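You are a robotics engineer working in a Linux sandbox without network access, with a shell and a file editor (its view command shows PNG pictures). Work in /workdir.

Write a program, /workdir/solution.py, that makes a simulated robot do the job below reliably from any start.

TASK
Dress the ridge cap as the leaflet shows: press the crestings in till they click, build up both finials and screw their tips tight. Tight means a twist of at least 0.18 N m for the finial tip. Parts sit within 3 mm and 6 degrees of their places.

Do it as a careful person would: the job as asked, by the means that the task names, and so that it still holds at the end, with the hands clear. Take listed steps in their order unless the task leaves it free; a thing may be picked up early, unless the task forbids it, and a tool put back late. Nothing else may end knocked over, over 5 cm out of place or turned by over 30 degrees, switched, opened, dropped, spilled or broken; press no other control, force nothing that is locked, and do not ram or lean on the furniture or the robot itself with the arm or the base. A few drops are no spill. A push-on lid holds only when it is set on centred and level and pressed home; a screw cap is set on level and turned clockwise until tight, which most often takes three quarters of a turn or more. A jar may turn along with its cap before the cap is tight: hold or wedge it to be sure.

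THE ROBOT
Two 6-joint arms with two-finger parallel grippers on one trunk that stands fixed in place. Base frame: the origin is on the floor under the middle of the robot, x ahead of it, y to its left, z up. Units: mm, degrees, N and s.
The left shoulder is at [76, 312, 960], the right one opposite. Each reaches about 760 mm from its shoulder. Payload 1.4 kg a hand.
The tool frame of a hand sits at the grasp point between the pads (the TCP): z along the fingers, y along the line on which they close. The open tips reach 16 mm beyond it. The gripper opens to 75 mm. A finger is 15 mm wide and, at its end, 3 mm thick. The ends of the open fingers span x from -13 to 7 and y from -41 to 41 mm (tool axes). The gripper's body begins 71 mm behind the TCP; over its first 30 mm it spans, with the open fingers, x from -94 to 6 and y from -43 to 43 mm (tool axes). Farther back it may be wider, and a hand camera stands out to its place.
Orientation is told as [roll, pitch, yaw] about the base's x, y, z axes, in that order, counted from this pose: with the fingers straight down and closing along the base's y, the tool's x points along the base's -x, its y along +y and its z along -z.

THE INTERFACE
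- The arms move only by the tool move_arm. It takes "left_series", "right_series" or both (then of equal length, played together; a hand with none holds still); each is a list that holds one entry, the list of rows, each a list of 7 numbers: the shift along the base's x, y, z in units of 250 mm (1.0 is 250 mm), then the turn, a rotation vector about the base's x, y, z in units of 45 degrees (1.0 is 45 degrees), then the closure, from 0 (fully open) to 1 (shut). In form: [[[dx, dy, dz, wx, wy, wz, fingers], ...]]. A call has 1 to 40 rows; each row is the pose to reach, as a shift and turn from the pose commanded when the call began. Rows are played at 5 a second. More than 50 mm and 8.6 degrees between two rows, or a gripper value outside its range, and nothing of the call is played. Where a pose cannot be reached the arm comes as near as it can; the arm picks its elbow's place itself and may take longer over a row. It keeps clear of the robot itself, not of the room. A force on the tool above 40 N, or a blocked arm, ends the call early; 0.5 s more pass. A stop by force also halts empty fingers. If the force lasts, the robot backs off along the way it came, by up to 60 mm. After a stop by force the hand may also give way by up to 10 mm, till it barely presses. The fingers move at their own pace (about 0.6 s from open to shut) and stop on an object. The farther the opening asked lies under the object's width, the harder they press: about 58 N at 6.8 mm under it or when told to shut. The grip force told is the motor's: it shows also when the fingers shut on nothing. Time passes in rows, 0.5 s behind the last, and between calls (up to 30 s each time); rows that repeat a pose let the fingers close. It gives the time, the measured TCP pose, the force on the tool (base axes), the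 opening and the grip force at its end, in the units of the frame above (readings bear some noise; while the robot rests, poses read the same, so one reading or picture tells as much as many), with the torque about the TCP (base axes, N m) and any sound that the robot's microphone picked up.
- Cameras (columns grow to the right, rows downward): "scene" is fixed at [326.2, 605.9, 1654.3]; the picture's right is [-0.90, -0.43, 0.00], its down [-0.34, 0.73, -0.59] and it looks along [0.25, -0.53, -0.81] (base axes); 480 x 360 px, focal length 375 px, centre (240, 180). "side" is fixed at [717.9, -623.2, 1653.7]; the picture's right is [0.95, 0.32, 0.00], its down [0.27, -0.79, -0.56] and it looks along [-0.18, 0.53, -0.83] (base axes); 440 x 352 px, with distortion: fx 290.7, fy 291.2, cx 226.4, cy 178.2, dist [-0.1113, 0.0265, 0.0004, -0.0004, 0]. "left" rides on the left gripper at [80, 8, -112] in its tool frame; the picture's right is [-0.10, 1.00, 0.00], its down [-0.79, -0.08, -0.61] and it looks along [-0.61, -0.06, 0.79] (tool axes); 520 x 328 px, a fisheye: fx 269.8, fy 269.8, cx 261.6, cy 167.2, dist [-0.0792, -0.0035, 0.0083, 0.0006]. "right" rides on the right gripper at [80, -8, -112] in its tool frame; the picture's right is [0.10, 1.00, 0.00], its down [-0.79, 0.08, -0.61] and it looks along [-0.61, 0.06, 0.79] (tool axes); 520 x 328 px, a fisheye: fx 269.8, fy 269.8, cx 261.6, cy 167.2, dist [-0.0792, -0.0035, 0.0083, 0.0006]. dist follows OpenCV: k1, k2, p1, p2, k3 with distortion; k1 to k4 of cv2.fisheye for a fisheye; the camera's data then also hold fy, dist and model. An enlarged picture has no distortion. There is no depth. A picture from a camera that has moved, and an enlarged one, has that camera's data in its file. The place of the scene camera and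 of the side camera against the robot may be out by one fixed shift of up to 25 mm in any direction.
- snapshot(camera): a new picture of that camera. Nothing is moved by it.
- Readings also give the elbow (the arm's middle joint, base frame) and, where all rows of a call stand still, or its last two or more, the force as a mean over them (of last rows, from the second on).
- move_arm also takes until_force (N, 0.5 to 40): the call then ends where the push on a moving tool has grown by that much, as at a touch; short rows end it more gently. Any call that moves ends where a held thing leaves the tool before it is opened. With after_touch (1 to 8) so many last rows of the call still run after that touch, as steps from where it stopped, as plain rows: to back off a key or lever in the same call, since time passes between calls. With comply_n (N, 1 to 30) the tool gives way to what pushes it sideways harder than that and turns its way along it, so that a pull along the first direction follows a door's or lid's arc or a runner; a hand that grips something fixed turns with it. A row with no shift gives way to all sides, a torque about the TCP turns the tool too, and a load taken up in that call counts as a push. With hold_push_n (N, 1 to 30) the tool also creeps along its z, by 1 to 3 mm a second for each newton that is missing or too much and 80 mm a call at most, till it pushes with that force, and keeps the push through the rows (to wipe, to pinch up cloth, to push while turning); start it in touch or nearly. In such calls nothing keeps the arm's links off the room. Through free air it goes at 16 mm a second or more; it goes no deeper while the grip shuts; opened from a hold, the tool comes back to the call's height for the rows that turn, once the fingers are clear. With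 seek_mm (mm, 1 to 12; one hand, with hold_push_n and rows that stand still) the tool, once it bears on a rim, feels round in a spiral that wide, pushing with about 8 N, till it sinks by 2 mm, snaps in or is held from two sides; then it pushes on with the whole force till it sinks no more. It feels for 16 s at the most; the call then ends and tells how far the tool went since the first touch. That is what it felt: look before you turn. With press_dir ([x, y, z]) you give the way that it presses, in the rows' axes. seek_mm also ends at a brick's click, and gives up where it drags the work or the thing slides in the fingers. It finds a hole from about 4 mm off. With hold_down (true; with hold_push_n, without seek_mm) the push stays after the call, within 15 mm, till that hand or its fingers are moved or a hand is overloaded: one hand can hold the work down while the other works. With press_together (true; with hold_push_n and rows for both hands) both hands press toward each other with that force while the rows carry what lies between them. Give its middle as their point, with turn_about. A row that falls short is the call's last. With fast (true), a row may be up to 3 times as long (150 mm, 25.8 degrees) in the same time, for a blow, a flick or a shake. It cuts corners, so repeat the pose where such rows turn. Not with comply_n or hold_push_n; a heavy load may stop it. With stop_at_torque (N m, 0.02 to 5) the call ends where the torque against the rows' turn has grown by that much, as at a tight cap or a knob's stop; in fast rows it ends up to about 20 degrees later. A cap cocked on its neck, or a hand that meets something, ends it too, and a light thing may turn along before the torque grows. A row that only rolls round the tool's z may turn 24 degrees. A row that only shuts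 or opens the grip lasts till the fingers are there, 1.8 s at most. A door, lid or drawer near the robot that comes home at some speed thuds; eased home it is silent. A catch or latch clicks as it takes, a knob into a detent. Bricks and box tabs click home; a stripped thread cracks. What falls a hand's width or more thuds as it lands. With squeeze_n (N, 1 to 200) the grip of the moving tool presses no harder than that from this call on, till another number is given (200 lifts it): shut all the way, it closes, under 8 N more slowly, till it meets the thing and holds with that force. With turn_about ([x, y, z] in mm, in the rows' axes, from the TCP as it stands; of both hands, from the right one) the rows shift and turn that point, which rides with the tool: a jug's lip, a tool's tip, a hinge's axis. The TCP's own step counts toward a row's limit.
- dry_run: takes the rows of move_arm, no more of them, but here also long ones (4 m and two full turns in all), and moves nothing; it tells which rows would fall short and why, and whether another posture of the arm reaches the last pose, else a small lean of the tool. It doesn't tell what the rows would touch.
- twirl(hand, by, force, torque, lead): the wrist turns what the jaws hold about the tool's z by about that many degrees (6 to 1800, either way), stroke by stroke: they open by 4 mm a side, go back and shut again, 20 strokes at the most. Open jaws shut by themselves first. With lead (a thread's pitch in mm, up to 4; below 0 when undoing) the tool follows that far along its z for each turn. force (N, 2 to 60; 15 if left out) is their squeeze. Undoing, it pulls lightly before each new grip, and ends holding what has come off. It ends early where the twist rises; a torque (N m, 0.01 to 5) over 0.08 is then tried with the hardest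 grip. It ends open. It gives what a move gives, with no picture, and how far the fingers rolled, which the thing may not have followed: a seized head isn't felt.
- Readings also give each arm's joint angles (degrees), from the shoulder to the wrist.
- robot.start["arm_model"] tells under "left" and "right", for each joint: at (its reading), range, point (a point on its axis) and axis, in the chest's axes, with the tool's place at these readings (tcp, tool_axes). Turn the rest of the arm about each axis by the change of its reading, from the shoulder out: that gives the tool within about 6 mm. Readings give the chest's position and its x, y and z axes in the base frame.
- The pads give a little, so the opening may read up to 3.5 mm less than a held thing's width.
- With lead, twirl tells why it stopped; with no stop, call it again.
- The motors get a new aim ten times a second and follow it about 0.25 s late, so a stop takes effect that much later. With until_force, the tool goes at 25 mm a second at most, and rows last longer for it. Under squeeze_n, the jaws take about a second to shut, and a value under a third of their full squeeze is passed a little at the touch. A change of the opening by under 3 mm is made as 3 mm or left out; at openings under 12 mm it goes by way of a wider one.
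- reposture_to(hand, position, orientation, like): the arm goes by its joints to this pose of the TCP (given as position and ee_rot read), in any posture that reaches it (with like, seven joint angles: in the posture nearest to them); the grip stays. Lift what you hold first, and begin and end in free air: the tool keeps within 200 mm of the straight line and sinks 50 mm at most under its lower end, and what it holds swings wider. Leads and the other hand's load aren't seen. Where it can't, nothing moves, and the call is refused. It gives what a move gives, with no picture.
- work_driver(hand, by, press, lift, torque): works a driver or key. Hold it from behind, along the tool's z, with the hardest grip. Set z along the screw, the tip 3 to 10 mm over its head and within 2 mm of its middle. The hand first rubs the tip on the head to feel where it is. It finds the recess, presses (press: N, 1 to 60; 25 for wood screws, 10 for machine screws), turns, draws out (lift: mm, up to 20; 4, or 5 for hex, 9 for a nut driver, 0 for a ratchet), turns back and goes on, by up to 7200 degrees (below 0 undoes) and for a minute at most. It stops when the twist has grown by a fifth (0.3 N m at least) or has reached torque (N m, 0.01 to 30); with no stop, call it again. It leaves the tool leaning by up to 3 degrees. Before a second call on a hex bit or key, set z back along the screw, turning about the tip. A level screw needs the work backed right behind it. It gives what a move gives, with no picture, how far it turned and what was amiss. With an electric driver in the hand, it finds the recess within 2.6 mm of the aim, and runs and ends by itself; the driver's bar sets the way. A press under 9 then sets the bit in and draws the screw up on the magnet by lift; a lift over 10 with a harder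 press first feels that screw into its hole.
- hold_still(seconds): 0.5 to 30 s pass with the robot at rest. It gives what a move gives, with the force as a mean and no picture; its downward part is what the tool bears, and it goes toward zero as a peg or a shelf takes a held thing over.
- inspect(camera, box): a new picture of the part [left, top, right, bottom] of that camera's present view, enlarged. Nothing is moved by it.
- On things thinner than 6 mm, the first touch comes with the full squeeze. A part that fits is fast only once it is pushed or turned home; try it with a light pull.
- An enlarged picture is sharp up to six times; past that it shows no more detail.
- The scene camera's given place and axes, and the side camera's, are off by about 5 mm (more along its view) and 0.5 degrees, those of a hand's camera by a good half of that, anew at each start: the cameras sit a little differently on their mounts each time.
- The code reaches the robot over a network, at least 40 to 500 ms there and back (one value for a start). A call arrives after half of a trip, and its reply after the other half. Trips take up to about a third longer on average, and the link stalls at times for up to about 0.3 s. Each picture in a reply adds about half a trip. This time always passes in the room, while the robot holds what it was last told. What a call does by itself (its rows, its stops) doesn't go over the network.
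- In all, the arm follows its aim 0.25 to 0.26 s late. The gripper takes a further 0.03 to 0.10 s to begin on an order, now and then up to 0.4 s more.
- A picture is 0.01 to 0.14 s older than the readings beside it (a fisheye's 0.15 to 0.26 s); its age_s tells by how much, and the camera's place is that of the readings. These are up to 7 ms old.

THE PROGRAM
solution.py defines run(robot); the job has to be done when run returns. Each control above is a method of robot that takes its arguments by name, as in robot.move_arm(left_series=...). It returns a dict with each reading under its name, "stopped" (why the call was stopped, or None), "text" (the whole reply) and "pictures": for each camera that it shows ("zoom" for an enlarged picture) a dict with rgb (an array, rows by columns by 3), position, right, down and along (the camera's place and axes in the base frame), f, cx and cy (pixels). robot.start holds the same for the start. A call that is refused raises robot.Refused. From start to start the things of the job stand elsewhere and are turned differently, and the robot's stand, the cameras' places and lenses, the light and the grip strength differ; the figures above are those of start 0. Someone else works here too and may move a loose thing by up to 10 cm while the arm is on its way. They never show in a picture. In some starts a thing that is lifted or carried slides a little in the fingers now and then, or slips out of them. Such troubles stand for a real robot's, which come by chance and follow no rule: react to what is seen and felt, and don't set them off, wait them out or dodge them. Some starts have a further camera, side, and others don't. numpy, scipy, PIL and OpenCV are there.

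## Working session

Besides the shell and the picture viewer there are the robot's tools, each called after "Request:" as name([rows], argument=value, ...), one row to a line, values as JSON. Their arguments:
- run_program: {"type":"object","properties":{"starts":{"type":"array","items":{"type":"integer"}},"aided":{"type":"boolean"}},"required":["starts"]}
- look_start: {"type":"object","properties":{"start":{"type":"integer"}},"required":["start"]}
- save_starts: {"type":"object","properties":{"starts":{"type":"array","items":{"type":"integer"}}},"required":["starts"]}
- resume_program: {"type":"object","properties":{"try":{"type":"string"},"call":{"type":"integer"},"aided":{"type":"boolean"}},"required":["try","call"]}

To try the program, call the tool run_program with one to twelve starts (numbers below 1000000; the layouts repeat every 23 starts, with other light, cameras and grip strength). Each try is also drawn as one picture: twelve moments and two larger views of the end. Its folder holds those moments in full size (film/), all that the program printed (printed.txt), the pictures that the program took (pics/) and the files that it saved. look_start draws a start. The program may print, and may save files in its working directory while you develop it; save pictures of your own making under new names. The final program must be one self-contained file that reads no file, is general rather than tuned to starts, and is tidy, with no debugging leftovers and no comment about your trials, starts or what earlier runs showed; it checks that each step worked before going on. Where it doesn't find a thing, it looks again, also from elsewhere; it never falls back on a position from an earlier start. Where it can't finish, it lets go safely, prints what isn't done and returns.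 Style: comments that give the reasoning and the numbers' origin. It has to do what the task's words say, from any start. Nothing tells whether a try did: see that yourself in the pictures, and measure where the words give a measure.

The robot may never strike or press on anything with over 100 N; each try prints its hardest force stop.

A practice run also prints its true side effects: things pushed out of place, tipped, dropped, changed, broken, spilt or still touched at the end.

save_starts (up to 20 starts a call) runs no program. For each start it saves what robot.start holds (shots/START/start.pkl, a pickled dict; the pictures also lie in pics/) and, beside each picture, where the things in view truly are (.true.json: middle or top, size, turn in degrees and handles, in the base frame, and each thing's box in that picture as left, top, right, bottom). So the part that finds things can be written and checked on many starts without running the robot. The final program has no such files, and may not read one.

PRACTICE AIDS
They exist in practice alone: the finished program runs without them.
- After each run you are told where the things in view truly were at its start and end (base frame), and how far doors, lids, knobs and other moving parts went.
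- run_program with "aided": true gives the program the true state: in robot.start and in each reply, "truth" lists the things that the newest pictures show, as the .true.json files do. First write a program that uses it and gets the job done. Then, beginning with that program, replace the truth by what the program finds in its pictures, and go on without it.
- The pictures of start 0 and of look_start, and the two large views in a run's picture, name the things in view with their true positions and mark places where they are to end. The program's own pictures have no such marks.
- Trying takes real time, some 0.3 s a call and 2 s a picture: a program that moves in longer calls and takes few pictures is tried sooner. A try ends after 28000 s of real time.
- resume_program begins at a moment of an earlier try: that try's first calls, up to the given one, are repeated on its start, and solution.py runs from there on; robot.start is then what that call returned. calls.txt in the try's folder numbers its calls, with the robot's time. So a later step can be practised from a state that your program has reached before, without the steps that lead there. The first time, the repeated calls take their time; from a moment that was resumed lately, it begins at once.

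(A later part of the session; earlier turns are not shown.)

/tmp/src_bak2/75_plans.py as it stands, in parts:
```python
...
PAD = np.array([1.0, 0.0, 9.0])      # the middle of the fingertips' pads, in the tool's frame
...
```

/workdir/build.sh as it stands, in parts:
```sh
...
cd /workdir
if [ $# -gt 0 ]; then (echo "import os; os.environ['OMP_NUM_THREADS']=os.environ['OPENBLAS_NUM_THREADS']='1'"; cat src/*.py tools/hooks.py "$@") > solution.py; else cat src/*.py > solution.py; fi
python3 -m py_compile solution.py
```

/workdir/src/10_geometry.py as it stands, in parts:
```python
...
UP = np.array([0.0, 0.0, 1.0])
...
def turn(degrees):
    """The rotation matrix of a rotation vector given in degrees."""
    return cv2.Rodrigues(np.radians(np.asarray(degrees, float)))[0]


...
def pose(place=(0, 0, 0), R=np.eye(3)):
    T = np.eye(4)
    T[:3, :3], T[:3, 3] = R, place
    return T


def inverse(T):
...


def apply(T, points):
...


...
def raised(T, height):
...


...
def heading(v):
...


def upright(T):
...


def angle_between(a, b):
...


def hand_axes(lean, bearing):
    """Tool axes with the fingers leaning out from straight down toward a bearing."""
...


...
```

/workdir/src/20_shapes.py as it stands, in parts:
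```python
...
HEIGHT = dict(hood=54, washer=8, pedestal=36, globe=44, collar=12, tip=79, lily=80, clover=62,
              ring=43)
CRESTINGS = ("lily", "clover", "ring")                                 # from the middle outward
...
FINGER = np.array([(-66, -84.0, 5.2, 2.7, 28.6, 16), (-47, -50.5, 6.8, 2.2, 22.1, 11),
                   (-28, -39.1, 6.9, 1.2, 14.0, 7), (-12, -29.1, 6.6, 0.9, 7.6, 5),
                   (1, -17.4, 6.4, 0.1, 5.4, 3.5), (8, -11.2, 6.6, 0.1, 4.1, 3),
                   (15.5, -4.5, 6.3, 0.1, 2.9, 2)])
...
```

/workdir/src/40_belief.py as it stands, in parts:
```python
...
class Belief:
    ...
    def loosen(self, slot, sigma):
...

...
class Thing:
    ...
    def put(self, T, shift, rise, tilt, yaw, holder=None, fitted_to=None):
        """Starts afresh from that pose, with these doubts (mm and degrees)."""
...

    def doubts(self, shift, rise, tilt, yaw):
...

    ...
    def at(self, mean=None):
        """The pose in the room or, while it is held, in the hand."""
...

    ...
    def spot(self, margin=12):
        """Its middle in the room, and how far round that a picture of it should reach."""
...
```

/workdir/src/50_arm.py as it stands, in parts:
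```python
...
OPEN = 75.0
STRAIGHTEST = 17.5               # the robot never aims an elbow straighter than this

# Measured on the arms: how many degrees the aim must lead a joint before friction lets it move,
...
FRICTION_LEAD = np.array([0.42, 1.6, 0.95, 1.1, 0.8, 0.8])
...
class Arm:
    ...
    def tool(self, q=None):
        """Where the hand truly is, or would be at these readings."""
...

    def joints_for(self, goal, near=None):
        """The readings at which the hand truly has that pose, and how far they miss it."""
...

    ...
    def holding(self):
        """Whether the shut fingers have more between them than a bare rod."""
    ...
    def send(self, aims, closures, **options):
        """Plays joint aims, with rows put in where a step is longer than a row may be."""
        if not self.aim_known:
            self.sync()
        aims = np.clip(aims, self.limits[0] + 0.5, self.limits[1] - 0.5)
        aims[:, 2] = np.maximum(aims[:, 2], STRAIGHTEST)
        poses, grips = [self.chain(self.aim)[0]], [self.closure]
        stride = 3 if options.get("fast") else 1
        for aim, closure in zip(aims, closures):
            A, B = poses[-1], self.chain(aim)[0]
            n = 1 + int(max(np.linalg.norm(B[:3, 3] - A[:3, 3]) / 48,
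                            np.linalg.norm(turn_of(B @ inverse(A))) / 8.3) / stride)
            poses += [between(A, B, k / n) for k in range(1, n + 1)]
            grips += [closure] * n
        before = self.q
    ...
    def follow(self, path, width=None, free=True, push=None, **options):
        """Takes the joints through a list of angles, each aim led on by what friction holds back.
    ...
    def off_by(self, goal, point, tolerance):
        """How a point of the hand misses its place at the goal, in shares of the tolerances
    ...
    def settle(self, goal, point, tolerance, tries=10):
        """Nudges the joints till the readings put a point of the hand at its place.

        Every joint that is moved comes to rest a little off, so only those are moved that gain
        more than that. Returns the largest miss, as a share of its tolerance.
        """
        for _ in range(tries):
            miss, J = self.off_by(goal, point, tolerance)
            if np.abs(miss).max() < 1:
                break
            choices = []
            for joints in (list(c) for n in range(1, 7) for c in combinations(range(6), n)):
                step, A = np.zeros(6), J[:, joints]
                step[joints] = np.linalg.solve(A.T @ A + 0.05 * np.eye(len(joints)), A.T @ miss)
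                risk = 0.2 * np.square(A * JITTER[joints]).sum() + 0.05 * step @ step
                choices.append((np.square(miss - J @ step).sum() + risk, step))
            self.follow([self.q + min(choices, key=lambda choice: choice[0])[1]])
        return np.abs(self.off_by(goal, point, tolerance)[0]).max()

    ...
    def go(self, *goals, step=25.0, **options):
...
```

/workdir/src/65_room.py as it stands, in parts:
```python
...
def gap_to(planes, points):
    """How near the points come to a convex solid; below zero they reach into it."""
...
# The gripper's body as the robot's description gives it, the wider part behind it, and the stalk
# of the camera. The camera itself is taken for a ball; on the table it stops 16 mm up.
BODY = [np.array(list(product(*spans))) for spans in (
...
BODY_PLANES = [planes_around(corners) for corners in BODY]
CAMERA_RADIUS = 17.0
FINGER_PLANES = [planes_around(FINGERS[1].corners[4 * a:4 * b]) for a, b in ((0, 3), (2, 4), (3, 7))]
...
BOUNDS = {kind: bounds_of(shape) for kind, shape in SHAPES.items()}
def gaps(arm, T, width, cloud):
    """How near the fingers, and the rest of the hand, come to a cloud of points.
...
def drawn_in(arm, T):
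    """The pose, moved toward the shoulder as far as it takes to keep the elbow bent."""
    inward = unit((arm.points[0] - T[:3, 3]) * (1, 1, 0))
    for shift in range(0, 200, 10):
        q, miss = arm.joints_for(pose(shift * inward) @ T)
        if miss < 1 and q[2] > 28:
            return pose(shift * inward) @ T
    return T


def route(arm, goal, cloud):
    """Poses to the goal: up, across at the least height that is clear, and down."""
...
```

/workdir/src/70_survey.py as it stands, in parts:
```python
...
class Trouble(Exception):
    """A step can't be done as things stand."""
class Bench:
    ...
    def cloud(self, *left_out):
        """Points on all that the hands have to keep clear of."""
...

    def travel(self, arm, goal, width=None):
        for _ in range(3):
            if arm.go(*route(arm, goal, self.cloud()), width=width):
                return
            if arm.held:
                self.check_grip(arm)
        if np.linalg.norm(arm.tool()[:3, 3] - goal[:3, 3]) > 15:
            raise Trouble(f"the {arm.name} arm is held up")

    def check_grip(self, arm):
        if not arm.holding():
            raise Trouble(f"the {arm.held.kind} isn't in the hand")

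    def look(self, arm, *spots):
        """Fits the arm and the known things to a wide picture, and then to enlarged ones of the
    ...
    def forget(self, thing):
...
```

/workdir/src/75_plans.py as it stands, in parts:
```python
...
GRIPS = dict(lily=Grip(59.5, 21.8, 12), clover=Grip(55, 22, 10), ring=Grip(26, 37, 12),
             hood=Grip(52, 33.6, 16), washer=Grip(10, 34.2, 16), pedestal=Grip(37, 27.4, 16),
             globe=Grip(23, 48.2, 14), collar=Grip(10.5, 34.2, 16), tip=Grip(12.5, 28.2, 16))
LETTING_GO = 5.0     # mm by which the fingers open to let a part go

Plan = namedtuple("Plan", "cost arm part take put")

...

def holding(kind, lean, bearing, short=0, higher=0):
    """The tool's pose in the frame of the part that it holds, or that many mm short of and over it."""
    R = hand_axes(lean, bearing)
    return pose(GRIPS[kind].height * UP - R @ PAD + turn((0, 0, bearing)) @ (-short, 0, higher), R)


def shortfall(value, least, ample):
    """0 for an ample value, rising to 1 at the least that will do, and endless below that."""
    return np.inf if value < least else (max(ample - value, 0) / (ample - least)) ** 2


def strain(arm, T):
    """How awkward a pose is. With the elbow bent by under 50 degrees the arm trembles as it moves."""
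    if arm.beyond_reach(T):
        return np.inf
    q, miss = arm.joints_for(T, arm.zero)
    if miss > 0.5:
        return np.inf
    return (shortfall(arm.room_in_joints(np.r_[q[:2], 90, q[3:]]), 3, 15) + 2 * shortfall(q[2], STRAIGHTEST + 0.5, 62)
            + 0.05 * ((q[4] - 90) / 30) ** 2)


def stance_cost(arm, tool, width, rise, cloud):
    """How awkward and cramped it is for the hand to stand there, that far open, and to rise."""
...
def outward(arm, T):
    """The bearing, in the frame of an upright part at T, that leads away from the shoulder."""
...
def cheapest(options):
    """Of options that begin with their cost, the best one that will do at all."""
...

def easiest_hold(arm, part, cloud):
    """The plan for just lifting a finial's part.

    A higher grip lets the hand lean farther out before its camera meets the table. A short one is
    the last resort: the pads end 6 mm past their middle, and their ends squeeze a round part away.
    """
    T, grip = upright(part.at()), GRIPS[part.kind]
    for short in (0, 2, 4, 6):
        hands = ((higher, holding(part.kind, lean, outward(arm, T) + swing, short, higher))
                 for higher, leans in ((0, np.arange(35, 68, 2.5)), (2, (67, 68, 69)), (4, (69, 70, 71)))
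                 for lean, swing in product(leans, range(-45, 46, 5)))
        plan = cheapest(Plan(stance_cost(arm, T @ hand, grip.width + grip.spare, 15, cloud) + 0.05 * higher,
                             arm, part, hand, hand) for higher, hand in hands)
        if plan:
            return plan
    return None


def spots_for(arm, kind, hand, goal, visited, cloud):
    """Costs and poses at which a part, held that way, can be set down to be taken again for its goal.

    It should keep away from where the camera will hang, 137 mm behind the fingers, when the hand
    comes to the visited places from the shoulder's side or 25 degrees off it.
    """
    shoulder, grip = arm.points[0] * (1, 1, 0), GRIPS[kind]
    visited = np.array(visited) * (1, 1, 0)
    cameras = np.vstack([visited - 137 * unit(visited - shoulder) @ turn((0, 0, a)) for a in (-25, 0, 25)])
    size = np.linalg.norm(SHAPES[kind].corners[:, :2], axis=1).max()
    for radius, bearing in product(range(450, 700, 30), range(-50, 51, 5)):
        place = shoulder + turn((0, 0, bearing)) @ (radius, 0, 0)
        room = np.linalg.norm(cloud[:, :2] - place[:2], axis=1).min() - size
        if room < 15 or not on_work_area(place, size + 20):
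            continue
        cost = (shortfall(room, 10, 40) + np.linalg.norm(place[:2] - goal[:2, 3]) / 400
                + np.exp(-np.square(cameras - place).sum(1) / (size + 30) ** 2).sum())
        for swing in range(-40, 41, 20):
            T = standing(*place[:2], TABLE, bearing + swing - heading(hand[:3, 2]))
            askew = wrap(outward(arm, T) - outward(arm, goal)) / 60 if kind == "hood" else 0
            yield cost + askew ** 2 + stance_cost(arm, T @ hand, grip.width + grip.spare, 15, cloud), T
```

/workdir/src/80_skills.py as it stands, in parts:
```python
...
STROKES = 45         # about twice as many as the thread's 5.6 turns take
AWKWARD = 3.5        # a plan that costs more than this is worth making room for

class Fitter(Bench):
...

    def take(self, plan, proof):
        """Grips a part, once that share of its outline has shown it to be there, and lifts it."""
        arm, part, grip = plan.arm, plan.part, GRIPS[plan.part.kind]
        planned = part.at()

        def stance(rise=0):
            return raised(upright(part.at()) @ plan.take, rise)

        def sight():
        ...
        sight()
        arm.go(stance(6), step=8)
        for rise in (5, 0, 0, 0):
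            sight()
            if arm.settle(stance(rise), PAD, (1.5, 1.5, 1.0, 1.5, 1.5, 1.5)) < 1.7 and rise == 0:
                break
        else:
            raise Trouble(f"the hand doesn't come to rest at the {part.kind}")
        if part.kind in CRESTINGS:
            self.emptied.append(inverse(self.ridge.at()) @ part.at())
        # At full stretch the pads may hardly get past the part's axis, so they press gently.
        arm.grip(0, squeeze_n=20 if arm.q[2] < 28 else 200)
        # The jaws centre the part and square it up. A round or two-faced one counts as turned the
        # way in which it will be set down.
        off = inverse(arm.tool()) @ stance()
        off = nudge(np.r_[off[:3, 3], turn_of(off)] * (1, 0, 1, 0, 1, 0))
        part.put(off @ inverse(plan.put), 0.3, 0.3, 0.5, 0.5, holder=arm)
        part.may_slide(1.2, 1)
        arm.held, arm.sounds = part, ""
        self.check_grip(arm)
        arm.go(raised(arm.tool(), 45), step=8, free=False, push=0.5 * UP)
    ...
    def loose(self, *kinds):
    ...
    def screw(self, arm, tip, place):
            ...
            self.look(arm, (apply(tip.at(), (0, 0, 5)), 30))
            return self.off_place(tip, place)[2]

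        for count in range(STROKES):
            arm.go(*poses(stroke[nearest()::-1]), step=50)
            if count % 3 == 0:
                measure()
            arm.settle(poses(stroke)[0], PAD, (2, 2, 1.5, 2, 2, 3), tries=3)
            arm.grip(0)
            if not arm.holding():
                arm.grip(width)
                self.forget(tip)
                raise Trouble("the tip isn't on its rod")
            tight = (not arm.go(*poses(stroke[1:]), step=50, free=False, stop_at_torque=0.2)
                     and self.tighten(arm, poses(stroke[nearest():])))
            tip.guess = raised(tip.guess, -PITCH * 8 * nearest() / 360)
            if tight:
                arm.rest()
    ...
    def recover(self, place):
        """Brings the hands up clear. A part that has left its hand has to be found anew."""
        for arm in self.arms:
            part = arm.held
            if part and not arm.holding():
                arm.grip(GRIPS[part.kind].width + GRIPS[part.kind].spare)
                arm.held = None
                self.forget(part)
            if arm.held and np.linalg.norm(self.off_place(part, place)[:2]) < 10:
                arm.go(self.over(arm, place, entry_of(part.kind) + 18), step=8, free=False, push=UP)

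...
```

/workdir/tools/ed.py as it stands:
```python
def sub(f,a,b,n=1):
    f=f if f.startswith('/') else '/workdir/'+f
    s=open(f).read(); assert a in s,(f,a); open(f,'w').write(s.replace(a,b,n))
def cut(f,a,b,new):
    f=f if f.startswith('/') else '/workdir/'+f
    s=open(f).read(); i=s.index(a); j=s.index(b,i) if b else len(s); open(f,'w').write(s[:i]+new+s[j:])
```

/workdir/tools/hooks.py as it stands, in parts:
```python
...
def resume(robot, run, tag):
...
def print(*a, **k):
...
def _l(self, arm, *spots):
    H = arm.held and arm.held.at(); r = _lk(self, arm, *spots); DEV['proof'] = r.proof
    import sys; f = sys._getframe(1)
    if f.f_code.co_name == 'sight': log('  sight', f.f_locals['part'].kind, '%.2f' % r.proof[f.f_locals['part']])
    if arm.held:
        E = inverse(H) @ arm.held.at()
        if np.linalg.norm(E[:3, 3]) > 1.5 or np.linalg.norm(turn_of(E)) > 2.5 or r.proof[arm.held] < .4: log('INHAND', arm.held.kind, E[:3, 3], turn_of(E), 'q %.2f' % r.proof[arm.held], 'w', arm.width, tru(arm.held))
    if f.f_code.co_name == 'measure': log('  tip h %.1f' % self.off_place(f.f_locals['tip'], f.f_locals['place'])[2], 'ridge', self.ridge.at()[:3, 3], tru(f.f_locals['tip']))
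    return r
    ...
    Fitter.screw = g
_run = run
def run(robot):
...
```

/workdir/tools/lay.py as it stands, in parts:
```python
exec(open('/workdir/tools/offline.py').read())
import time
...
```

```bash
cd /workdir && W=150 ./L 038
```

```text
== runs/038_start9
[5 10s] to 35 goal [ 777.36 -449.49 882.75] [ 776.6 -450.1 886. ] lean 69.0 [73.16 35.96 1.88] [ 2.25 -2.38 1.67] t 14.5
[6 11s] [ 776.7 -450. 886.1] lean 69.0 [73.2 35.86 1.94] [ 2.21 -2.28 1.61] t 15.7
[7 12s] [ 776.7 -449.9 886.2] lean 69.1 [73.08 36.16 1.66] [ 2.33 -2.58 1.89] t 16.9
[8 12s] [ 776.8 -449.7 886.2] lean 69.1 [73.11 36.09 1.69] [ 2.3 -2.52 1.85] t 18.1
[9 13s] rest [ 776.3 -450.6 887.7] lean 69.2 [72.76 36.55 1.49] [ 0.3 -0.6 0.09] t 19.2
[10 14s] [ 776.3 -450.6 887.8] lean 69.2 [72.75 36.54 1.51] [ 0.3 -0.59 0.07] t 20.4
[11 15s] [ 776.4 -450.6 887.8] lean 69.2 [72.8 36.43 1.56] [ 0.25 -0.48 0.02] t 21.6
[12 18s] to 26 goal [ 783.02 -449.34 882.17] [ 783.39 -449.9 887.4 ] lean 69.1 [77.75 26.49 6.66] [ 2.13 -1.9 1.58] t 25.6
[13 19s] [ 783.39 -449.7 887.3 ] lean 69.1 [77.71 26.58 6.6 ] [ 2.16 -1.99 1.64] t 26.9
[14 19s] [ 783.49 -449.6 887.3 ] lean 69.1 [77.79 26.43 6.68] [ 2.09 -1.85 1.56] t 28.0
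[15 20s] [ 783.59 -449.4 887.3 ] lean 69.1 [77.83 26.34 6.72] [ 2.04 -1.75 1.52] t 29.2
[16 21s] rest [ 782.79 -450.6 888. ] lean 69.2 [77.11 27.72 5.96] [ 0.66 -1.52 0.65] t 30.5
[17 22s] [ 782.89 -450.6 888.2 ] lean 69.2 [77.2 27.5 6.09] [ 0.57 -1.3 0.52] t 31.7
[18 22s] [ 782.99 -450.6 888.4 ] lean 69.2 [77.28 27.3 6.22] [ 0.49 -1.1 0.39] t 32.9
[19 25s] to 20 goal [ 785.09 -449.01 882.17] [ 786.5 -448.7 892.3] lean 69.6 [79.92 21.38 9.09] [ 2.52 -2.01 1.79] t 36.3
[20 26s] [ 786.5 -448.5 892.1] lean 69.6 [79.84 21.59 8.97] [ 2.6 -2.21 1.91] t 37.5
[21 27s] [ 786.48 -448.3 891.9 ] lean 69.6 [79.73 21.86 8.81] [ 2.7 -2.48 2.07] t 38.7
[22 27s] [ 786.29 -448.3 891.6 ] lean 69.6 [79.45 22.5 8.45] [ 2.99 -3.12 2.43] t 39.9
[23 28s] rest [ 785.28 -449. 889.5 ] lean 69.3 [79.14 23.35 8.21] [ 0.24 -0.99 0.13] t 41.0
[24 29s] [ 785.4 -449.1 889.7] lean 69.3 [79.33 22.91 8.45] [ 0.05 -0.56 -0.11] t 42.2
[25 29s] [ 785.4 -449. 889.8] lean 69.4 [79.01 23.63 7.96] [ 0.38 -1.28 0.39] t 43.4
[26 30s] J2 0.5 [ 786.79 -450.1 888.5 ] lean 69.6 [80.62 20.84 8.95] [ 0.34 2.66 -1.1 ] t 44.5
[27 31s] [ 786.79 -450.1 888.2 ] lean 69.6 [80.6 20.94 8.86] [ 0.36 2.56 -1.02] t 45.6
[28 31s] [ 786.7 -450. 888. ] lean 69.5 [80.8 20.49 9.21] [ 0.15 3.01 -1.37] t 46.9
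[29 32s] J2 0.5 [ 787.29 -450. 887.4 ] lean 69.5 [82.02 18.14 10.33] [ 0.72 2.21 -1.23] t 48.1
[30 33s] [ 787.29 -449.9 887.1 ] lean 69.5 [81.92 18.41 10.17] [ 0.82 1.94 -1.07] t 49.3
[31 33s] [ 787.18 -449.9 886.9 ] lean 69.5 [81.62 19.08 9.8 ] [ 1.13 1.27 -0.7 ] t 50.5
[32 34s] J2 -0.5 [ 784.58 -449. 884.7 ] lean 68.9 [79.33 23.74 8.03] [ 0.22 -4.8 1.66] t 52.0
[33 35s] [ 784.7 -449.1 883.9] lean 68.8 [79.79 22.9 8.51] [-0.24 -3.96 1.18] t 53.2
[34 36s] [ 784.79 -449.1 884.3 ] lean 68.9 [79.6 23.27 8.23] [-0.05 -4.33 1.46] t 54.4
[35 36s] J4 1.0 [ 780.29 -447.8 877.9 ] lean 67.1 [78.92 24.64 9.34] [ 0.62 -1.51 1.04] t 55.5
[36 37s] [ 780.29 -447.8 877.9 ] lean 67.1 [78.92 24.63 9.35] [ 0.62 -1.51 1.04] t 56.7
[37 38s] [ 780.29 -447.8 878.1 ] lean 67.1 [78.92 24.59 9.39] [ 0.62 -1.46 0.99] t 57.9
[38 38s] J4 -1.0 [ 780.99 -448.2 880.7 ] lean 67.9 [77.79 26.93 7.38] [ 1.06 -2.48 -0.36] t 59.0
[39 39s] [ 781.09 -448.2 881. ] lean 67.9 [77.88 26.69 7.53] [ 0.98 -2.24 -0.52] t 60.2
[40 40s] [ 781.2 -448.2 881.2] lean 67.9 [77.99 26.42 7.69] [ 0.87 -1.97 -0.68] t 61.4
[41 40s] J1 0.3 [ 781.08 -445.8 882.3 ] lean 68.0 [77.2 27.85 6.95] [ 0.72 -1.56 0.63] t 62.5
[42 41s] [ 781.1 -445.6 882.5] lean 68.1 [76.98 28.32 6.59] [ 0.94 -2.04 0.98] t 63.7
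[43 42s] [ 781.19 -445.4 882.6 ] lean 68.1 [77.03 28.21 6.66] [ 0.9 -1.92 0.92] t 64.9
[44 46s] back [ 766.3 -446.9 872.5] lean 67.9 [69.87 44.74 -2.5 ] [-2.48 1.19 -1.5 ] t 70.2
[45 47s] [ 766.3 -447. 872.6] lean 67.9 [69.87 44.71 -2.48] [-2.48 1.21 -1.52] t 71.4
[46 48s] [ 766.2 -447.2 872.7] lean 67.9 [69.84 44.75 -2.49] [-2.45 1.17 -1.51] t 72.6
[47 51s] fast [ 783.4 -448.9 874. ] lean 67.6 [81.84 19.98 10.57] [ 0.58 -0.57 0.13] t 76.0
[48 52s] [ 782.49 -448.6 870.6 ] lean 67.1 [82.13 19.77 11. ] [ 0.29 -0.36 -0.3 ] t 77.2
[49 53s] [ 782.49 -448.4 870.4 ] lean 67.1 [82.05 19.98 10.87] [ 0.37 -0.57 -0.17] t 78.4
[50 53s] [ 782.5 -448.3 870.3] lean 67.1 [82.01 20.08 10.81] [ 0.41 -0.67 -0.11] t 79.6
[51 54s] [ 782.5 -448.2 870.2] lean 67.1 [81.97 20.18 10.75] [ 0.45 -0.77 -0.04] t 80.8
[52 54s] [ 782.5 -448.1 869.9] lean 67.0 [82.42 19.26 11.32] [ 0. 0.15 -0.62] t 82.0
[53 55s] [ 782.39 -448. 869.8 ] lean 67.0 [82.13 19.86 11. ] [ 0.29 -0.45 -0.3 ] t 83.2
```

```bash
cd /workdir && PYTHONPATH=tools python3 - <<'E'
from ed import *
cut('src/75_plans.py','def holding(kind','def shortfall','''def holding(kind, lean, bearing):
    """The tool's pose in the frame of the part that it holds."""
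    R = hand_axes(lean, bearing)
    return pose(GRIPS[kind].height * UP - R @ PAD, R)


''')
cut('src/75_plans.py','def easiest_hold','def spots_for','''def easiest_hold(arm, part, cloud):
    """The plan for just lifting a finial's part."""
    T, grip = upright(part.at()), GRIPS[part.kind]
    hands = (holding(part.kind, lean, outward(arm, T) + swing)
             for lean, swing in product(np.arange(35, 70, 2.5), range(-45, 46, 5)))
    return cheapest(Plan(stance_cost(arm, T @ hand, grip.width + grip.spare, 15, cloud), arm, part, hand, hand)
                    for hand in hands)


def easiest_drag(arm, hood, cloud):
    """The plan for drawing a hood nearer with the fingertips' lower corners pressed on its top.

    They need only reach past the near edge of the neck, which is 17 mm nearer than its axis.
    """
    T, options = upright(hood.at()), []
    for short, lean, swing in product((5, 8, 11), range(60, 73, 2), range(-15, 16, 5)):
        bearing = outward(arm, T) + swing
        R, back = hand_axes(lean, bearing), -turn((0, 0, bearing))[:, 0]
        start = pose(HEIGHT["hood"] * UP + short * back - R @ (FINGER[-1, 2], 0, FINGER[-1, 0]), R)
        end = pose(DRAG * back) @ start
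        cost = stance_cost(arm, T @ start, 0, 15, cloud) + stance_cost(arm, T @ end, 0, 15, cloud)
        room = gap_to(BOUNDS["hood"], apply(inverse(T @ pose(DRAG * back)), cloud))
        options.append(Plan(cost + shortfall(room, 0, 10) + (short / 15) ** 2, arm, hood, start, end))
    return cheapest(options)


''')
sub('src/75_plans.py','''LETTING_GO = 5.0     # mm by which the fingers open to let a part go
''','''LETTING_GO = 5.0     # mm by which the fingers open to let a part go
DRAG = 35.0          # mm by which a hood that is too far to grip is drawn nearer
''')
sub('src/75_plans.py','2 * shortfall(q[2], STRAIGHTEST + 0.5, 62)','2 * shortfall(q[2], 29, 62)')
sub('src/75_plans.py','''With the elbow bent by under 50 degrees the arm trembles as it moves."""''','''The elbow is straight at a reading of 14 degrees. Under 50 the arm
    trembles as it moves, and under 29 it can't be set to a millimetre at all."""''')
sub('src/50_arm.py','STRAIGHTEST = 17.5               # the robot never aims an elbow straighter than this\n','')
sub('src/50_arm.py','''        aims[:, 2] = np.maximum(aims[:, 2], STRAIGHTEST)
''','')
sub('src/50_arm.py','''        for _ in range(tries):
            miss, J = self.off_by(goal, point, tolerance)
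            if np.abs(miss).max() < 1:
                break
''','''        least = np.inf
        for _ in range(tries):
            miss, J = self.off_by(goal, point, tolerance)
            # A miss that grows that much means that the hand bears on something.
            if not 1 < np.abs(miss).max() < least + 8:
                break
            least = min(least, np.abs(miss).max())
''')
sub('src/65_room.py','''on the table it stops 16 mm up.''','''on the table it stops 16 to 19 mm up.''')
sub('src/65_room.py','CAMERA_RADIUS = 17.0','CAMERA_RADIUS = 19.0')
sub('src/65_room.py','q[2] > 28:','q[2] > 35:')
cut('src/70_survey.py','    def travel(self','    def check_grip','''    def travel(self, arm, goal, width=None):
        """Each leg of the route has to be seen done before the next, or the soft arm cuts corners."""
        for T in route(arm, goal, self.cloud()):
            for attempt in range(4):
                if np.linalg.norm((arm.tool() - T)[:3, 3]) < (15 if attempt else 1):
                    break
                if attempt == 3:
                    raise Trouble(f"the {arm.name} arm is held up")
                arm.go(T, width=width)
                if arm.held:
                    self.check_grip(arm)

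''')
cut('src/80_skills.py','    def take(self','        if part.kind in CRESTINGS:\n            self.emptied','''    def sight(self, plan, proof):
        """Makes sure, by that share of its outline, that the part is where the plan has it."""
        part, planned = plan.part, plan.part.at()
        if self.look(plan.arm, part.spot()).proof[part] < proof:
            self.forget(part)
            raise Trouble(f"the {part.kind} isn't where it was")
        if np.linalg.norm((part.at() - planned)[:3, 3]) > 15:
            raise Trouble(f"the {part.kind} has moved")

    def drag(self, plan, proof):
        arm, hood = plan.arm, plan.part
        self.travel(arm, raised(hood.at() @ plan.take, 20), 8)
        self.belief.loosen(hood.slot, hood.doubts(2, 0.5, 0.3, 2))
        for rise in (8, 4):
            self.sight(plan, proof)
            arm.settle(raised(hood.at() @ plan.take, rise), PAD, (2, 2, 3, 3, 2, 3))
        start, end = hood.at() @ plan.take, hood.at() @ plan.put
        arm.go(start, step=3, free=False)
        arm.follow([arm.joints_for(start)[0]], free=False, push=-PRESS * UP)
        arm.go(end, step=3, free=False, push=-PRESS * UP)
        arm.go(raised(end, 25), step=8, free=False)
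        hood.put(pose((end - start)[:3, 3] / 2) @ hood.at(), DRAG / 2, 0.5, 0.2, 10)
        self.look(arm, hood.spot())

    def take(self, plan, proof):
        """Grips a part and lifts it."""
        arm, part, grip = plan.arm, plan.part, GRIPS[plan.part.kind]

        def stance(rise=0):
            return raised(upright(part.at()) @ plan.take, rise)

        # The fingertips stay 15 mm over the part till it has been seen to be still there.
        self.travel(arm, stance(HEIGHT[part.kind] - grip.height + 24), grip.width + grip.spare)
        self.belief.loosen(part.slot, part.doubts(2, 0.5, 0.3, 2))
        self.sight(plan, proof)
        arm.go(stance(6), step=8)
        for rise in (5, 0, 0, 0):
            self.sight(plan, proof)
            if arm.settle(stance(rise), PAD, (1.5, 1.5, 1.0, 1.5, 1.5, 1.5)) < 1.7 and rise == 0:
                break
        else:
            raise Trouble(f"the hand doesn't come to rest at the {part.kind}")
''')
sub('src/80_skills.py','''        # At full stretch the pads may hardly get past the part's axis, so they press gently.
        arm.grip(0, squeeze_n=20 if arm.q[2] < 28 else 200)
''','''        arm.grip(0)
''')
sub('src/80_skills.py','AWKWARD = 3.5 ','PRESS = 4\nAWKWARD = 3.5 ')
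sub('src/80_skills.py','''        for arm in self.arms:
            part = arm.held
''','''        for arm in self.arms:
            # What it has learnt of its friction while it was held up by something is worthless.
            arm.lead, arm.droop, part = FRICTION_LEAD, np.zeros(6), arm.held
''')
sub('tools/hooks.py',"f.f_locals['part'].kind, '%.2f' % r.proof[f.f_locals['part']]","f.f_locals['part'].kind, '%.2f' % r.proof[f.f_locals['part']]")
E
cat > /tmp/d.py <<'E'
exec(open('/workdir/tools/offline.py').read())
os.chdir('/tmp'); exec(open('/workdir/tools/hooks.py').read().replace("_run = run","_run=None"))
class R: start=None; Refused=Exception
for run_ in ('037_start4','037_start9'):
    b=resume(R(),run_,'survey'); hood=min(b.loose('hood'),key=lambda t:t.at()[1,3]); a=b.arms[1]
    print([(t.kind,t.at()[:2,3].round()) for t in b.loose() if t.at()[1,3]<0])
    for cl in (b.cloud(hood),b.cloud(*b.loose())):
      for f in (easiest_hold,easiest_drag):
        p=f(a,hood,cl)
        if p: T=hood.at()@p.take; print(f.__name__,'%.2f'%p.cost,T[:3,3],angle_between(T[:3,2],-UP),heading(T[:3,2]),a.joints_for(T,a.zero)[0],gaps(a,T,0,cl),gaps(a,hood.at()@p.put,0,cl))
        else: print(f.__name__,None)
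E
python3 /tmp/d.py
```

```text
Traceback (most recent call last):
  File "/tmp/d.py", line 5, in <module>
    b=resume(R(),run_,'survey'); hood=min(b.loose('hood'),key=lambda t:t.at()[1,3]); a=b.arms[1]
  File "<string>", line 85, in resume
  File "<string>", line 10, in __init__
AttributeError: 'NoneType' object has no attribute 'get'
```

```bash
cd /workdir && ls && wc -l src/*.py && cat src/00_head.py src/10_geometry.py src/20_shapes.py
```

```text
E
L
__pycache__
build.sh
pics
runs
shots
solution.py
src
start0
tools
v
    9 src/00_head.py
  173 src/10_geometry.py
  110 src/20_shapes.py
  137 src/30_pictures.py
   76 src/40_belief.py
  273 src/50_arm.py
  182 src/60_eyes.py
   80 src/65_room.py
  232 src/70_survey.py
  155 src/75_plans.py
  328 src/80_skills.py
   13 src/90_job.py
 1768 total
"""Dresses the ridge cap as its leaflet shows."""

from collections import namedtuple
from itertools import combinations, product, takewhile

import cv2
import numpy as np
from scipy.spatial import ConvexHull
from scipy.spatial.transform import Rotation

# ---------------------------------------------------------------- geometry

UP = np.array([0.0, 0.0, 1.0])


def unit(v):
    v = np.asarray(v, float)
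    return v / (np.linalg.norm(v, axis=-1, keepdims=True) + 1e-12)


def turn(degrees):
    """The rotation matrix of a rotation vector given in degrees."""
    return cv2.Rodrigues(np.radians(np.asarray(degrees, float)))[0]


def turn_of(R):
    """The rotation vector, in degrees, of a rotation matrix."""
    return Rotation.from_matrix(R[:3, :3]).as_rotvec(degrees=True)


def pose(place=(0, 0, 0), R=np.eye(3)):
    T = np.eye(4)
    T[:3, :3], T[:3, 3] = R, place
    return T


def inverse(T):
    return pose(-T[:3, :3].T @ T[:3, 3], T[:3, :3].T)


def apply(T, points):
    return np.asarray(points, float) @ T[:3, :3].T + T[:3, 3]


def standing(x, y, z, yaw=0.0):
    return pose((x, y, z), turn((0, 0, yaw)))


def raised(T, height):
    return pose((0, 0, height)) @ T


def nudge(six):
    """A small motion (three shifts in mm, three turns in degrees) as a pose."""
    return pose(six[:3], turn(six[3:]))


def twist_rates(T):
    """Turns a small motion of the frame T into one about the origin, in the outer axes."""
    R = T[:3, :3]
    return np.block([[R, np.radians(np.cross(T[:3, 3], R.T)).T], [np.zeros((3, 3)), R]])


def between(A, B, share):
    """The pose that lies that share of the straight way from A to B."""
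    return pose(A[:3, 3] + share * (B[:3, 3] - A[:3, 3]),
                turn(share * turn_of(B @ inverse(A))) @ A[:3, :3])


def wrap(angle, period=360.0):
    return (angle + period / 2) % period - period / 2


def heading(v):
    return np.degrees(np.arctan2(v[1], v[0]))


def upright(T):
    return standing(*T[:3, 3], heading(T[:3, 0]))


def angle_between(a, b):
    return np.degrees(np.arccos(np.clip(unit(a) @ unit(b), -1, 1)))


def hand_axes(lean, bearing):
    """Tool axes with the fingers leaning out from straight down toward a bearing."""
    return turn((0, 0, bearing)) @ turn((0, -lean, 0)) @ np.diag([-1.0, 1.0, -1.0])


# A piece is a closed mesh: (corners, triangles).

def loft(rings):
    """Joins rings of equally many corners, counter-clockwise and from the bottom up."""
    rings = np.array(rings, float)
    m, n = rings.shape[:2]
    this = np.arange(m * n).reshape(m, n)
    next_ = np.roll(this, -1, 1)
    triangles = [np.stack([this[:-1], next_[:-1], next_[1:]], -1).reshape(-1, 3),
                 np.stack([this[:-1], next_[1:], this[1:]], -1).reshape(-1, 3),
                 np.c_[np.full(n, m * n), next_[0], this[0]],
                 np.c_[np.full(n, m * n + 1), this[-1], next_[-1]]]
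    corners = np.vstack([rings.reshape(-1, 3), rings[0].mean(0), rings[-1].mean(0)])
    return corners, np.vstack(triangles)


def lathe(profile, sides=32):
    """A turned piece from its (radius, height) profile."""
    a = np.arange(sides) * 2 * np.pi / sides
    return loft([np.c_[r * np.cos(a), r * np.sin(a), np.full(sides, z)] for r, z in profile])


def plate(outline, thickness):
    """A flat piece in the x-z plane from its counter-clockwise outline."""
    return loft([[(x, y, z) for x, z in outline] for y in (thickness / 2, -thickness / 2)])


def block(*levels):
    """A piece from rectangles (x from, x to, y from, y to, z), from the bottom up."""
    return loft([[(x0, y0, z), (x1, y0, z), (x1, y1, z), (x0, y1, z)]
                 for x0, x1, y0, y1, z in levels])


def band(left, right, thickness):
    """A flat strip in the x-z plane between its left and its right border."""
    half = thickness / 2
    return loft([[(a, -half, b), (c, -half, d), (c, half, d), (a, half, b)]
                 for (a, b), (c, d) in zip(left, right)])


def hoop(x, z, inner, outer, thickness, sides=24):
    """A flat ring in the x-z plane."""
    half = thickness / 2
    corners, triangles = lathe([(inner, -half), (outer, -half), (outer, half), (inner, half),
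                                (inner, -half)], sides)
    corners = corners[:4 * sides]
    return (np.c_[corners[:, 0] + x, -corners[:, 2], corners[:, 1] + z],
            triangles[:-2 * sides] % (4 * sides))


def moved(piece, T):
    return apply(T, piece[0]), piece[1]


class Shape:
    """Pieces joined into one mesh that knows its edges.

    tone, for all pieces or for each, is 1 for one that is mostly brighter than what lies behind
    it, -1 for a dark one and 0 for a grey one.
    """

    def __init__(self, pieces, tone=1):
        first = np.cumsum([0] + [len(corners) for corners, _ in pieces])
        self.corners = np.vstack([corners for corners, _ in pieces])
        self.triangles = np.vstack([tri + k for (_, tri), k in zip(pieces, first)])
        t = self.corners[self.triangles]
        self.normals = unit(np.cross(t[:, 1] - t[:, 0], t[:, 2] - t[:, 0]))
        sides = np.stack([self.triangles, np.roll(self.triangles, -1, 1)], -1).reshape(-1, 2)
        sides = np.sort(sides, 1)
        order = np.lexsort(sides.T)
        self.edges = sides[order[::2]]
        self.faces_at = (order // 3).reshape(-1, 2)
        self.tone = np.repeat(np.broadcast_to(tone, len(pieces)), np.diff(first))[self.edges[:, 0]]
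        # Flatter folds than this give no step in the shading that could be measured.
        self.creased = self.normals[self.faces_at].prod(1).sum(1) < np.cos(np.radians(28))
        self.middle = (self.corners.min(0) + self.corners.max(0)) / 2
        self.radius = np.linalg.norm(self.corners - self.middle, axis=1).max()

    def cloud(self, spacing=4.0):
        """Points all over the surface, about that far apart."""
        points = []
        for a, b, c in self.corners[self.triangles]:
            n = 1 + int(max(np.linalg.norm([a - b, b - c, c - a], axis=1)) / spacing)
            i, j = np.tril_indices(n + 1)
            points.append(a + np.outer(i, b - a) / n + np.outer(j, c - b) / n)
        points = np.vstack(points)
        return points[np.unique(points // spacing, axis=0, return_index=True)[1]]

    def facing(self, T):
        """Which triangles face a camera in whose frame the shape stands at T."""
        to_eye = inverse(T)[:3, 3] - self.corners[self.triangles[:, 0]]
        return (to_eye * self.normals).sum(1) > 0

# ---------------------------------------------------------------- the kit and the hand
# Lengths in mm, measured from enlarged pictures. A part's origin is the middle of the face that
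# it stands on.

TABLE = 740.0        # only a first guess: each arm's height over the table is measured
RACK_TOP = 20.0      # heights over the table ...
RIDGE_TOP = 49.3
PLATE_TOP = 7.0      # ... of the plate that carries the rods
ROD_TOP = 177.6
ROD_X = 177.8        # along the ridge from its middle
SLOT_PITCH = 50.0
THREAD = 7.0         # how far over its seat a tip rests on the end of its rod
PITCH = 1.25         # of that thread
TENON = 14.0         # how far a cresting reaches below its foot

HEIGHT = dict(hood=54, washer=8, pedestal=36, globe=44, collar=12, tip=79, lily=80, clover=62,
              ring=43)
CRESTINGS = ("lily", "clover", "ring")                                 # from the middle outward
FINIAL = ("hood", "washer", "pedestal", "globe", "collar", "tip")      # from the bottom up


def on_work_area(points, margin=0):
    """Whether points lie over the part of the mat that the arms can reach."""
    return (np.abs(points[..., :2] - (675, 0)) < np.array([275, 680]) - margin).all(-1)


def bored(profile, mouth=7.1):
    """A turned part with the countersunk mouth of its bore on top."""
    top = profile[-1][1]
    return lathe(profile + [(mouth, top), (4.5, top - mouth + 4.4), (4.5, top - mouth + 2)])


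def hood_pieces():
    """Half a cone with a straight flat end; +x points to the round side."""
    def level(r, z):
        round_side = [(r * np.cos(a), r * np.sin(a), z) for a in np.radians(np.linspace(-90, 90, 17))]
        return round_side + [(-25.1, r, z), (-25.1, -r, z)]
    return [loft([level(54.9, 0), level(54.9, 5.4), level(15.6, 40.7)]),
            bored([(16.8, 39.7), (16.8, 54)], 4.8)]


def cresting_pieces(kind):
    def mirrored(half):
        return plate(half + [(-x, z) for x, z in half[::-1]], 5.7)
    pieces = [block((-24, 24, -7, 7, 0), (-24, 24, -7, 7, 6.5))]
    if kind == "ring":
        return pieces + [hoop(0, 24.2, 11.5, 18.5, 5.0)]
    pieces += [mirrored([(12, 6), (4.7, 14.2)]), mirrored([(4.7, 13), (4.7, 30)])]
    if kind == "clover":
        return pieces + [hoop(x, z, 4.9, 11, 5.7) for x, z in ((12, 33.2), (-12, 33.2), (0, 51.2))]
    curl = band([(3.5, 33), (9.5, 46.3), (15.5, 49), (21.5, 46), (23.3, 39.2), (20.8, 33.5)],
                [(8, 33), (12.7, 41.5), (15.2, 43), (16.7, 42.5), (17.8, 38.7), (16.3, 35)], 5.0)
    return pieces + [block((-11, 11, -3.7, 3.7, 27.4), (-11, 11, -3.7, 3.7, 32.8)),
                     mirrored([(3.1, 32.3), (9.1, 44.6), (10.9, 54.9), (8.9, 65.8), (3.1, 80)]),
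                     curl, moved(curl, standing(0, 0, 0, 180))]


def ridge_pieces():
    """The ridge cap along x, with its base plate, its two rods and the mouths of its slots."""
    half_round = [(178 + 53.8 * np.cos(a), 53.8 * np.sin(a))
                  for a in np.radians(np.linspace(-90, 90, 17))]
    base = half_round + [(-x, -y) for x, y in half_round]
    pieces = [loft([[(x, y, z) for x, y in base] for z in (0, PLATE_TOP)]),
              block(*[(-151.8, 151.8, -w, w, z) for w, z in ((55.1, 7), (55.1, 13.6), (17.9, RIDGE_TOP))])]
    rod = lathe([(3.7, 6), (3.7, 166.7), (3.3, 166.9), (3.3, 174.3), (1.9, ROD_TOP)], 16)
    pieces += [moved(rod, standing(x, 0, 0)) for x in (-ROD_X, ROD_X)]
    for x in (np.arange(6) - 2.5) * SLOT_PITCH:
        pieces.append(block(*[(x - 15.3, x + 15.3, -4.3, 4.3, RIDGE_TOP + z) for z in (-1, 0.01)]))
    return pieces


PIECES = {kind: cresting_pieces(kind) for kind in CRESTINGS}
PIECES.update(
    hood=hood_pieces(),
    washer=[bored([(16.2, 0), (17.1, 0.9), (17.1, 7.1), (16.2, 8)])],
    pedestal=[bored([(24.1, 0), (24.1, 9), (15.8, 15), (12.1, 19.1), (10.5, 29.1), (13.2, 31.8), (13.7, 36)])],
    globe=[bored([(24.1 * np.cos(a), 22 + 24.1 * np.sin(a))
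                  for a in np.linspace(-1, 1, 15) * np.arcsin(22 / 24.1)])],
    collar=[bored([(14.2, 0), (17.1, 2.6), (17.1, 8.7), (14.2, 12)])],
    tip=[lathe([(14.1, 0), (14.1, 14.9), (8.6, 19.9), (11.9, 30.4), (3.6, 70.2), (4.7, 73.2), (4.7, 76.9),
                (3.4, 79)])])
SHAPES = {kind: Shape(pieces, tone=-1 if kind == "washer" else 1) for kind, pieces in PIECES.items()}
SHAPES["ridge"] = Shape(ridge_pieces(), tone=[0, 1, 0, 0] + 6 * [-1])

# In the hand a cresting also shows its tenon, and the fingers' shade can make any part look dark.
TENON_PIECE = block((-12.5, 12.5, -2.5, 2.5, -TENON), (-15, 15, -3.9, 3.9, -10), (-15, 15, -3.9, 3.9, 1))
LIFTED = {kind: Shape(pieces + [TENON_PIECE] * (kind in CRESTINGS), tone=0) for kind, pieces in PIECES.items()}

# A finger's cross-sections in the tool's frame, from its root to its end:
# z, x of the upper and the lower edge, y of the pad, y of the back at the lower and the upper edge.
FINGER = np.array([(-66, -84.0, 5.2, 2.7, 28.6, 16), (-47, -50.5, 6.8, 2.2, 22.1, 11),
                   (-28, -39.1, 6.9, 1.2, 14.0, 7), (-12, -29.1, 6.6, 0.9, 7.6, 5),
                   (1, -17.4, 6.4, 0.1, 5.4, 3.5), (8, -11.2, 6.6, 0.1, 4.1, 3),
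                   (15.5, -4.5, 6.3, 0.1, 2.9, 2)])


def finger_shape(side, margin=0.0):
    rings = np.array([[(upper - margin, pad - margin, z), (lower + margin, pad - margin, z),
                       (lower + margin, back + margin, z), (upper - margin, thin + margin, z)]
                      for z, upper, lower, pad, back, thin in FINGER])
    rings[-1, :, 2] += margin
    return Shape([loft(rings if side > 0 else rings[:, ::-1] * (1, -1, 1))], tone=-1)


PAD = np.array([1.0, 0.0, 9.0])      # the middle of the fingertips' pads, in the tool's frame
FINGERS = {side: finger_shape(side) for side in (1, -1)}
# As screens the fingers are taken a little larger, so that their edges aren't taken for a part's.
FINGER_SCREENS = {side: finger_shape(side, 0.8) for side in (1, -1)}
PALM = Shape([block((-94, 8, -62, 62, -101), (-94, 8, -62, 62, -62))])
```

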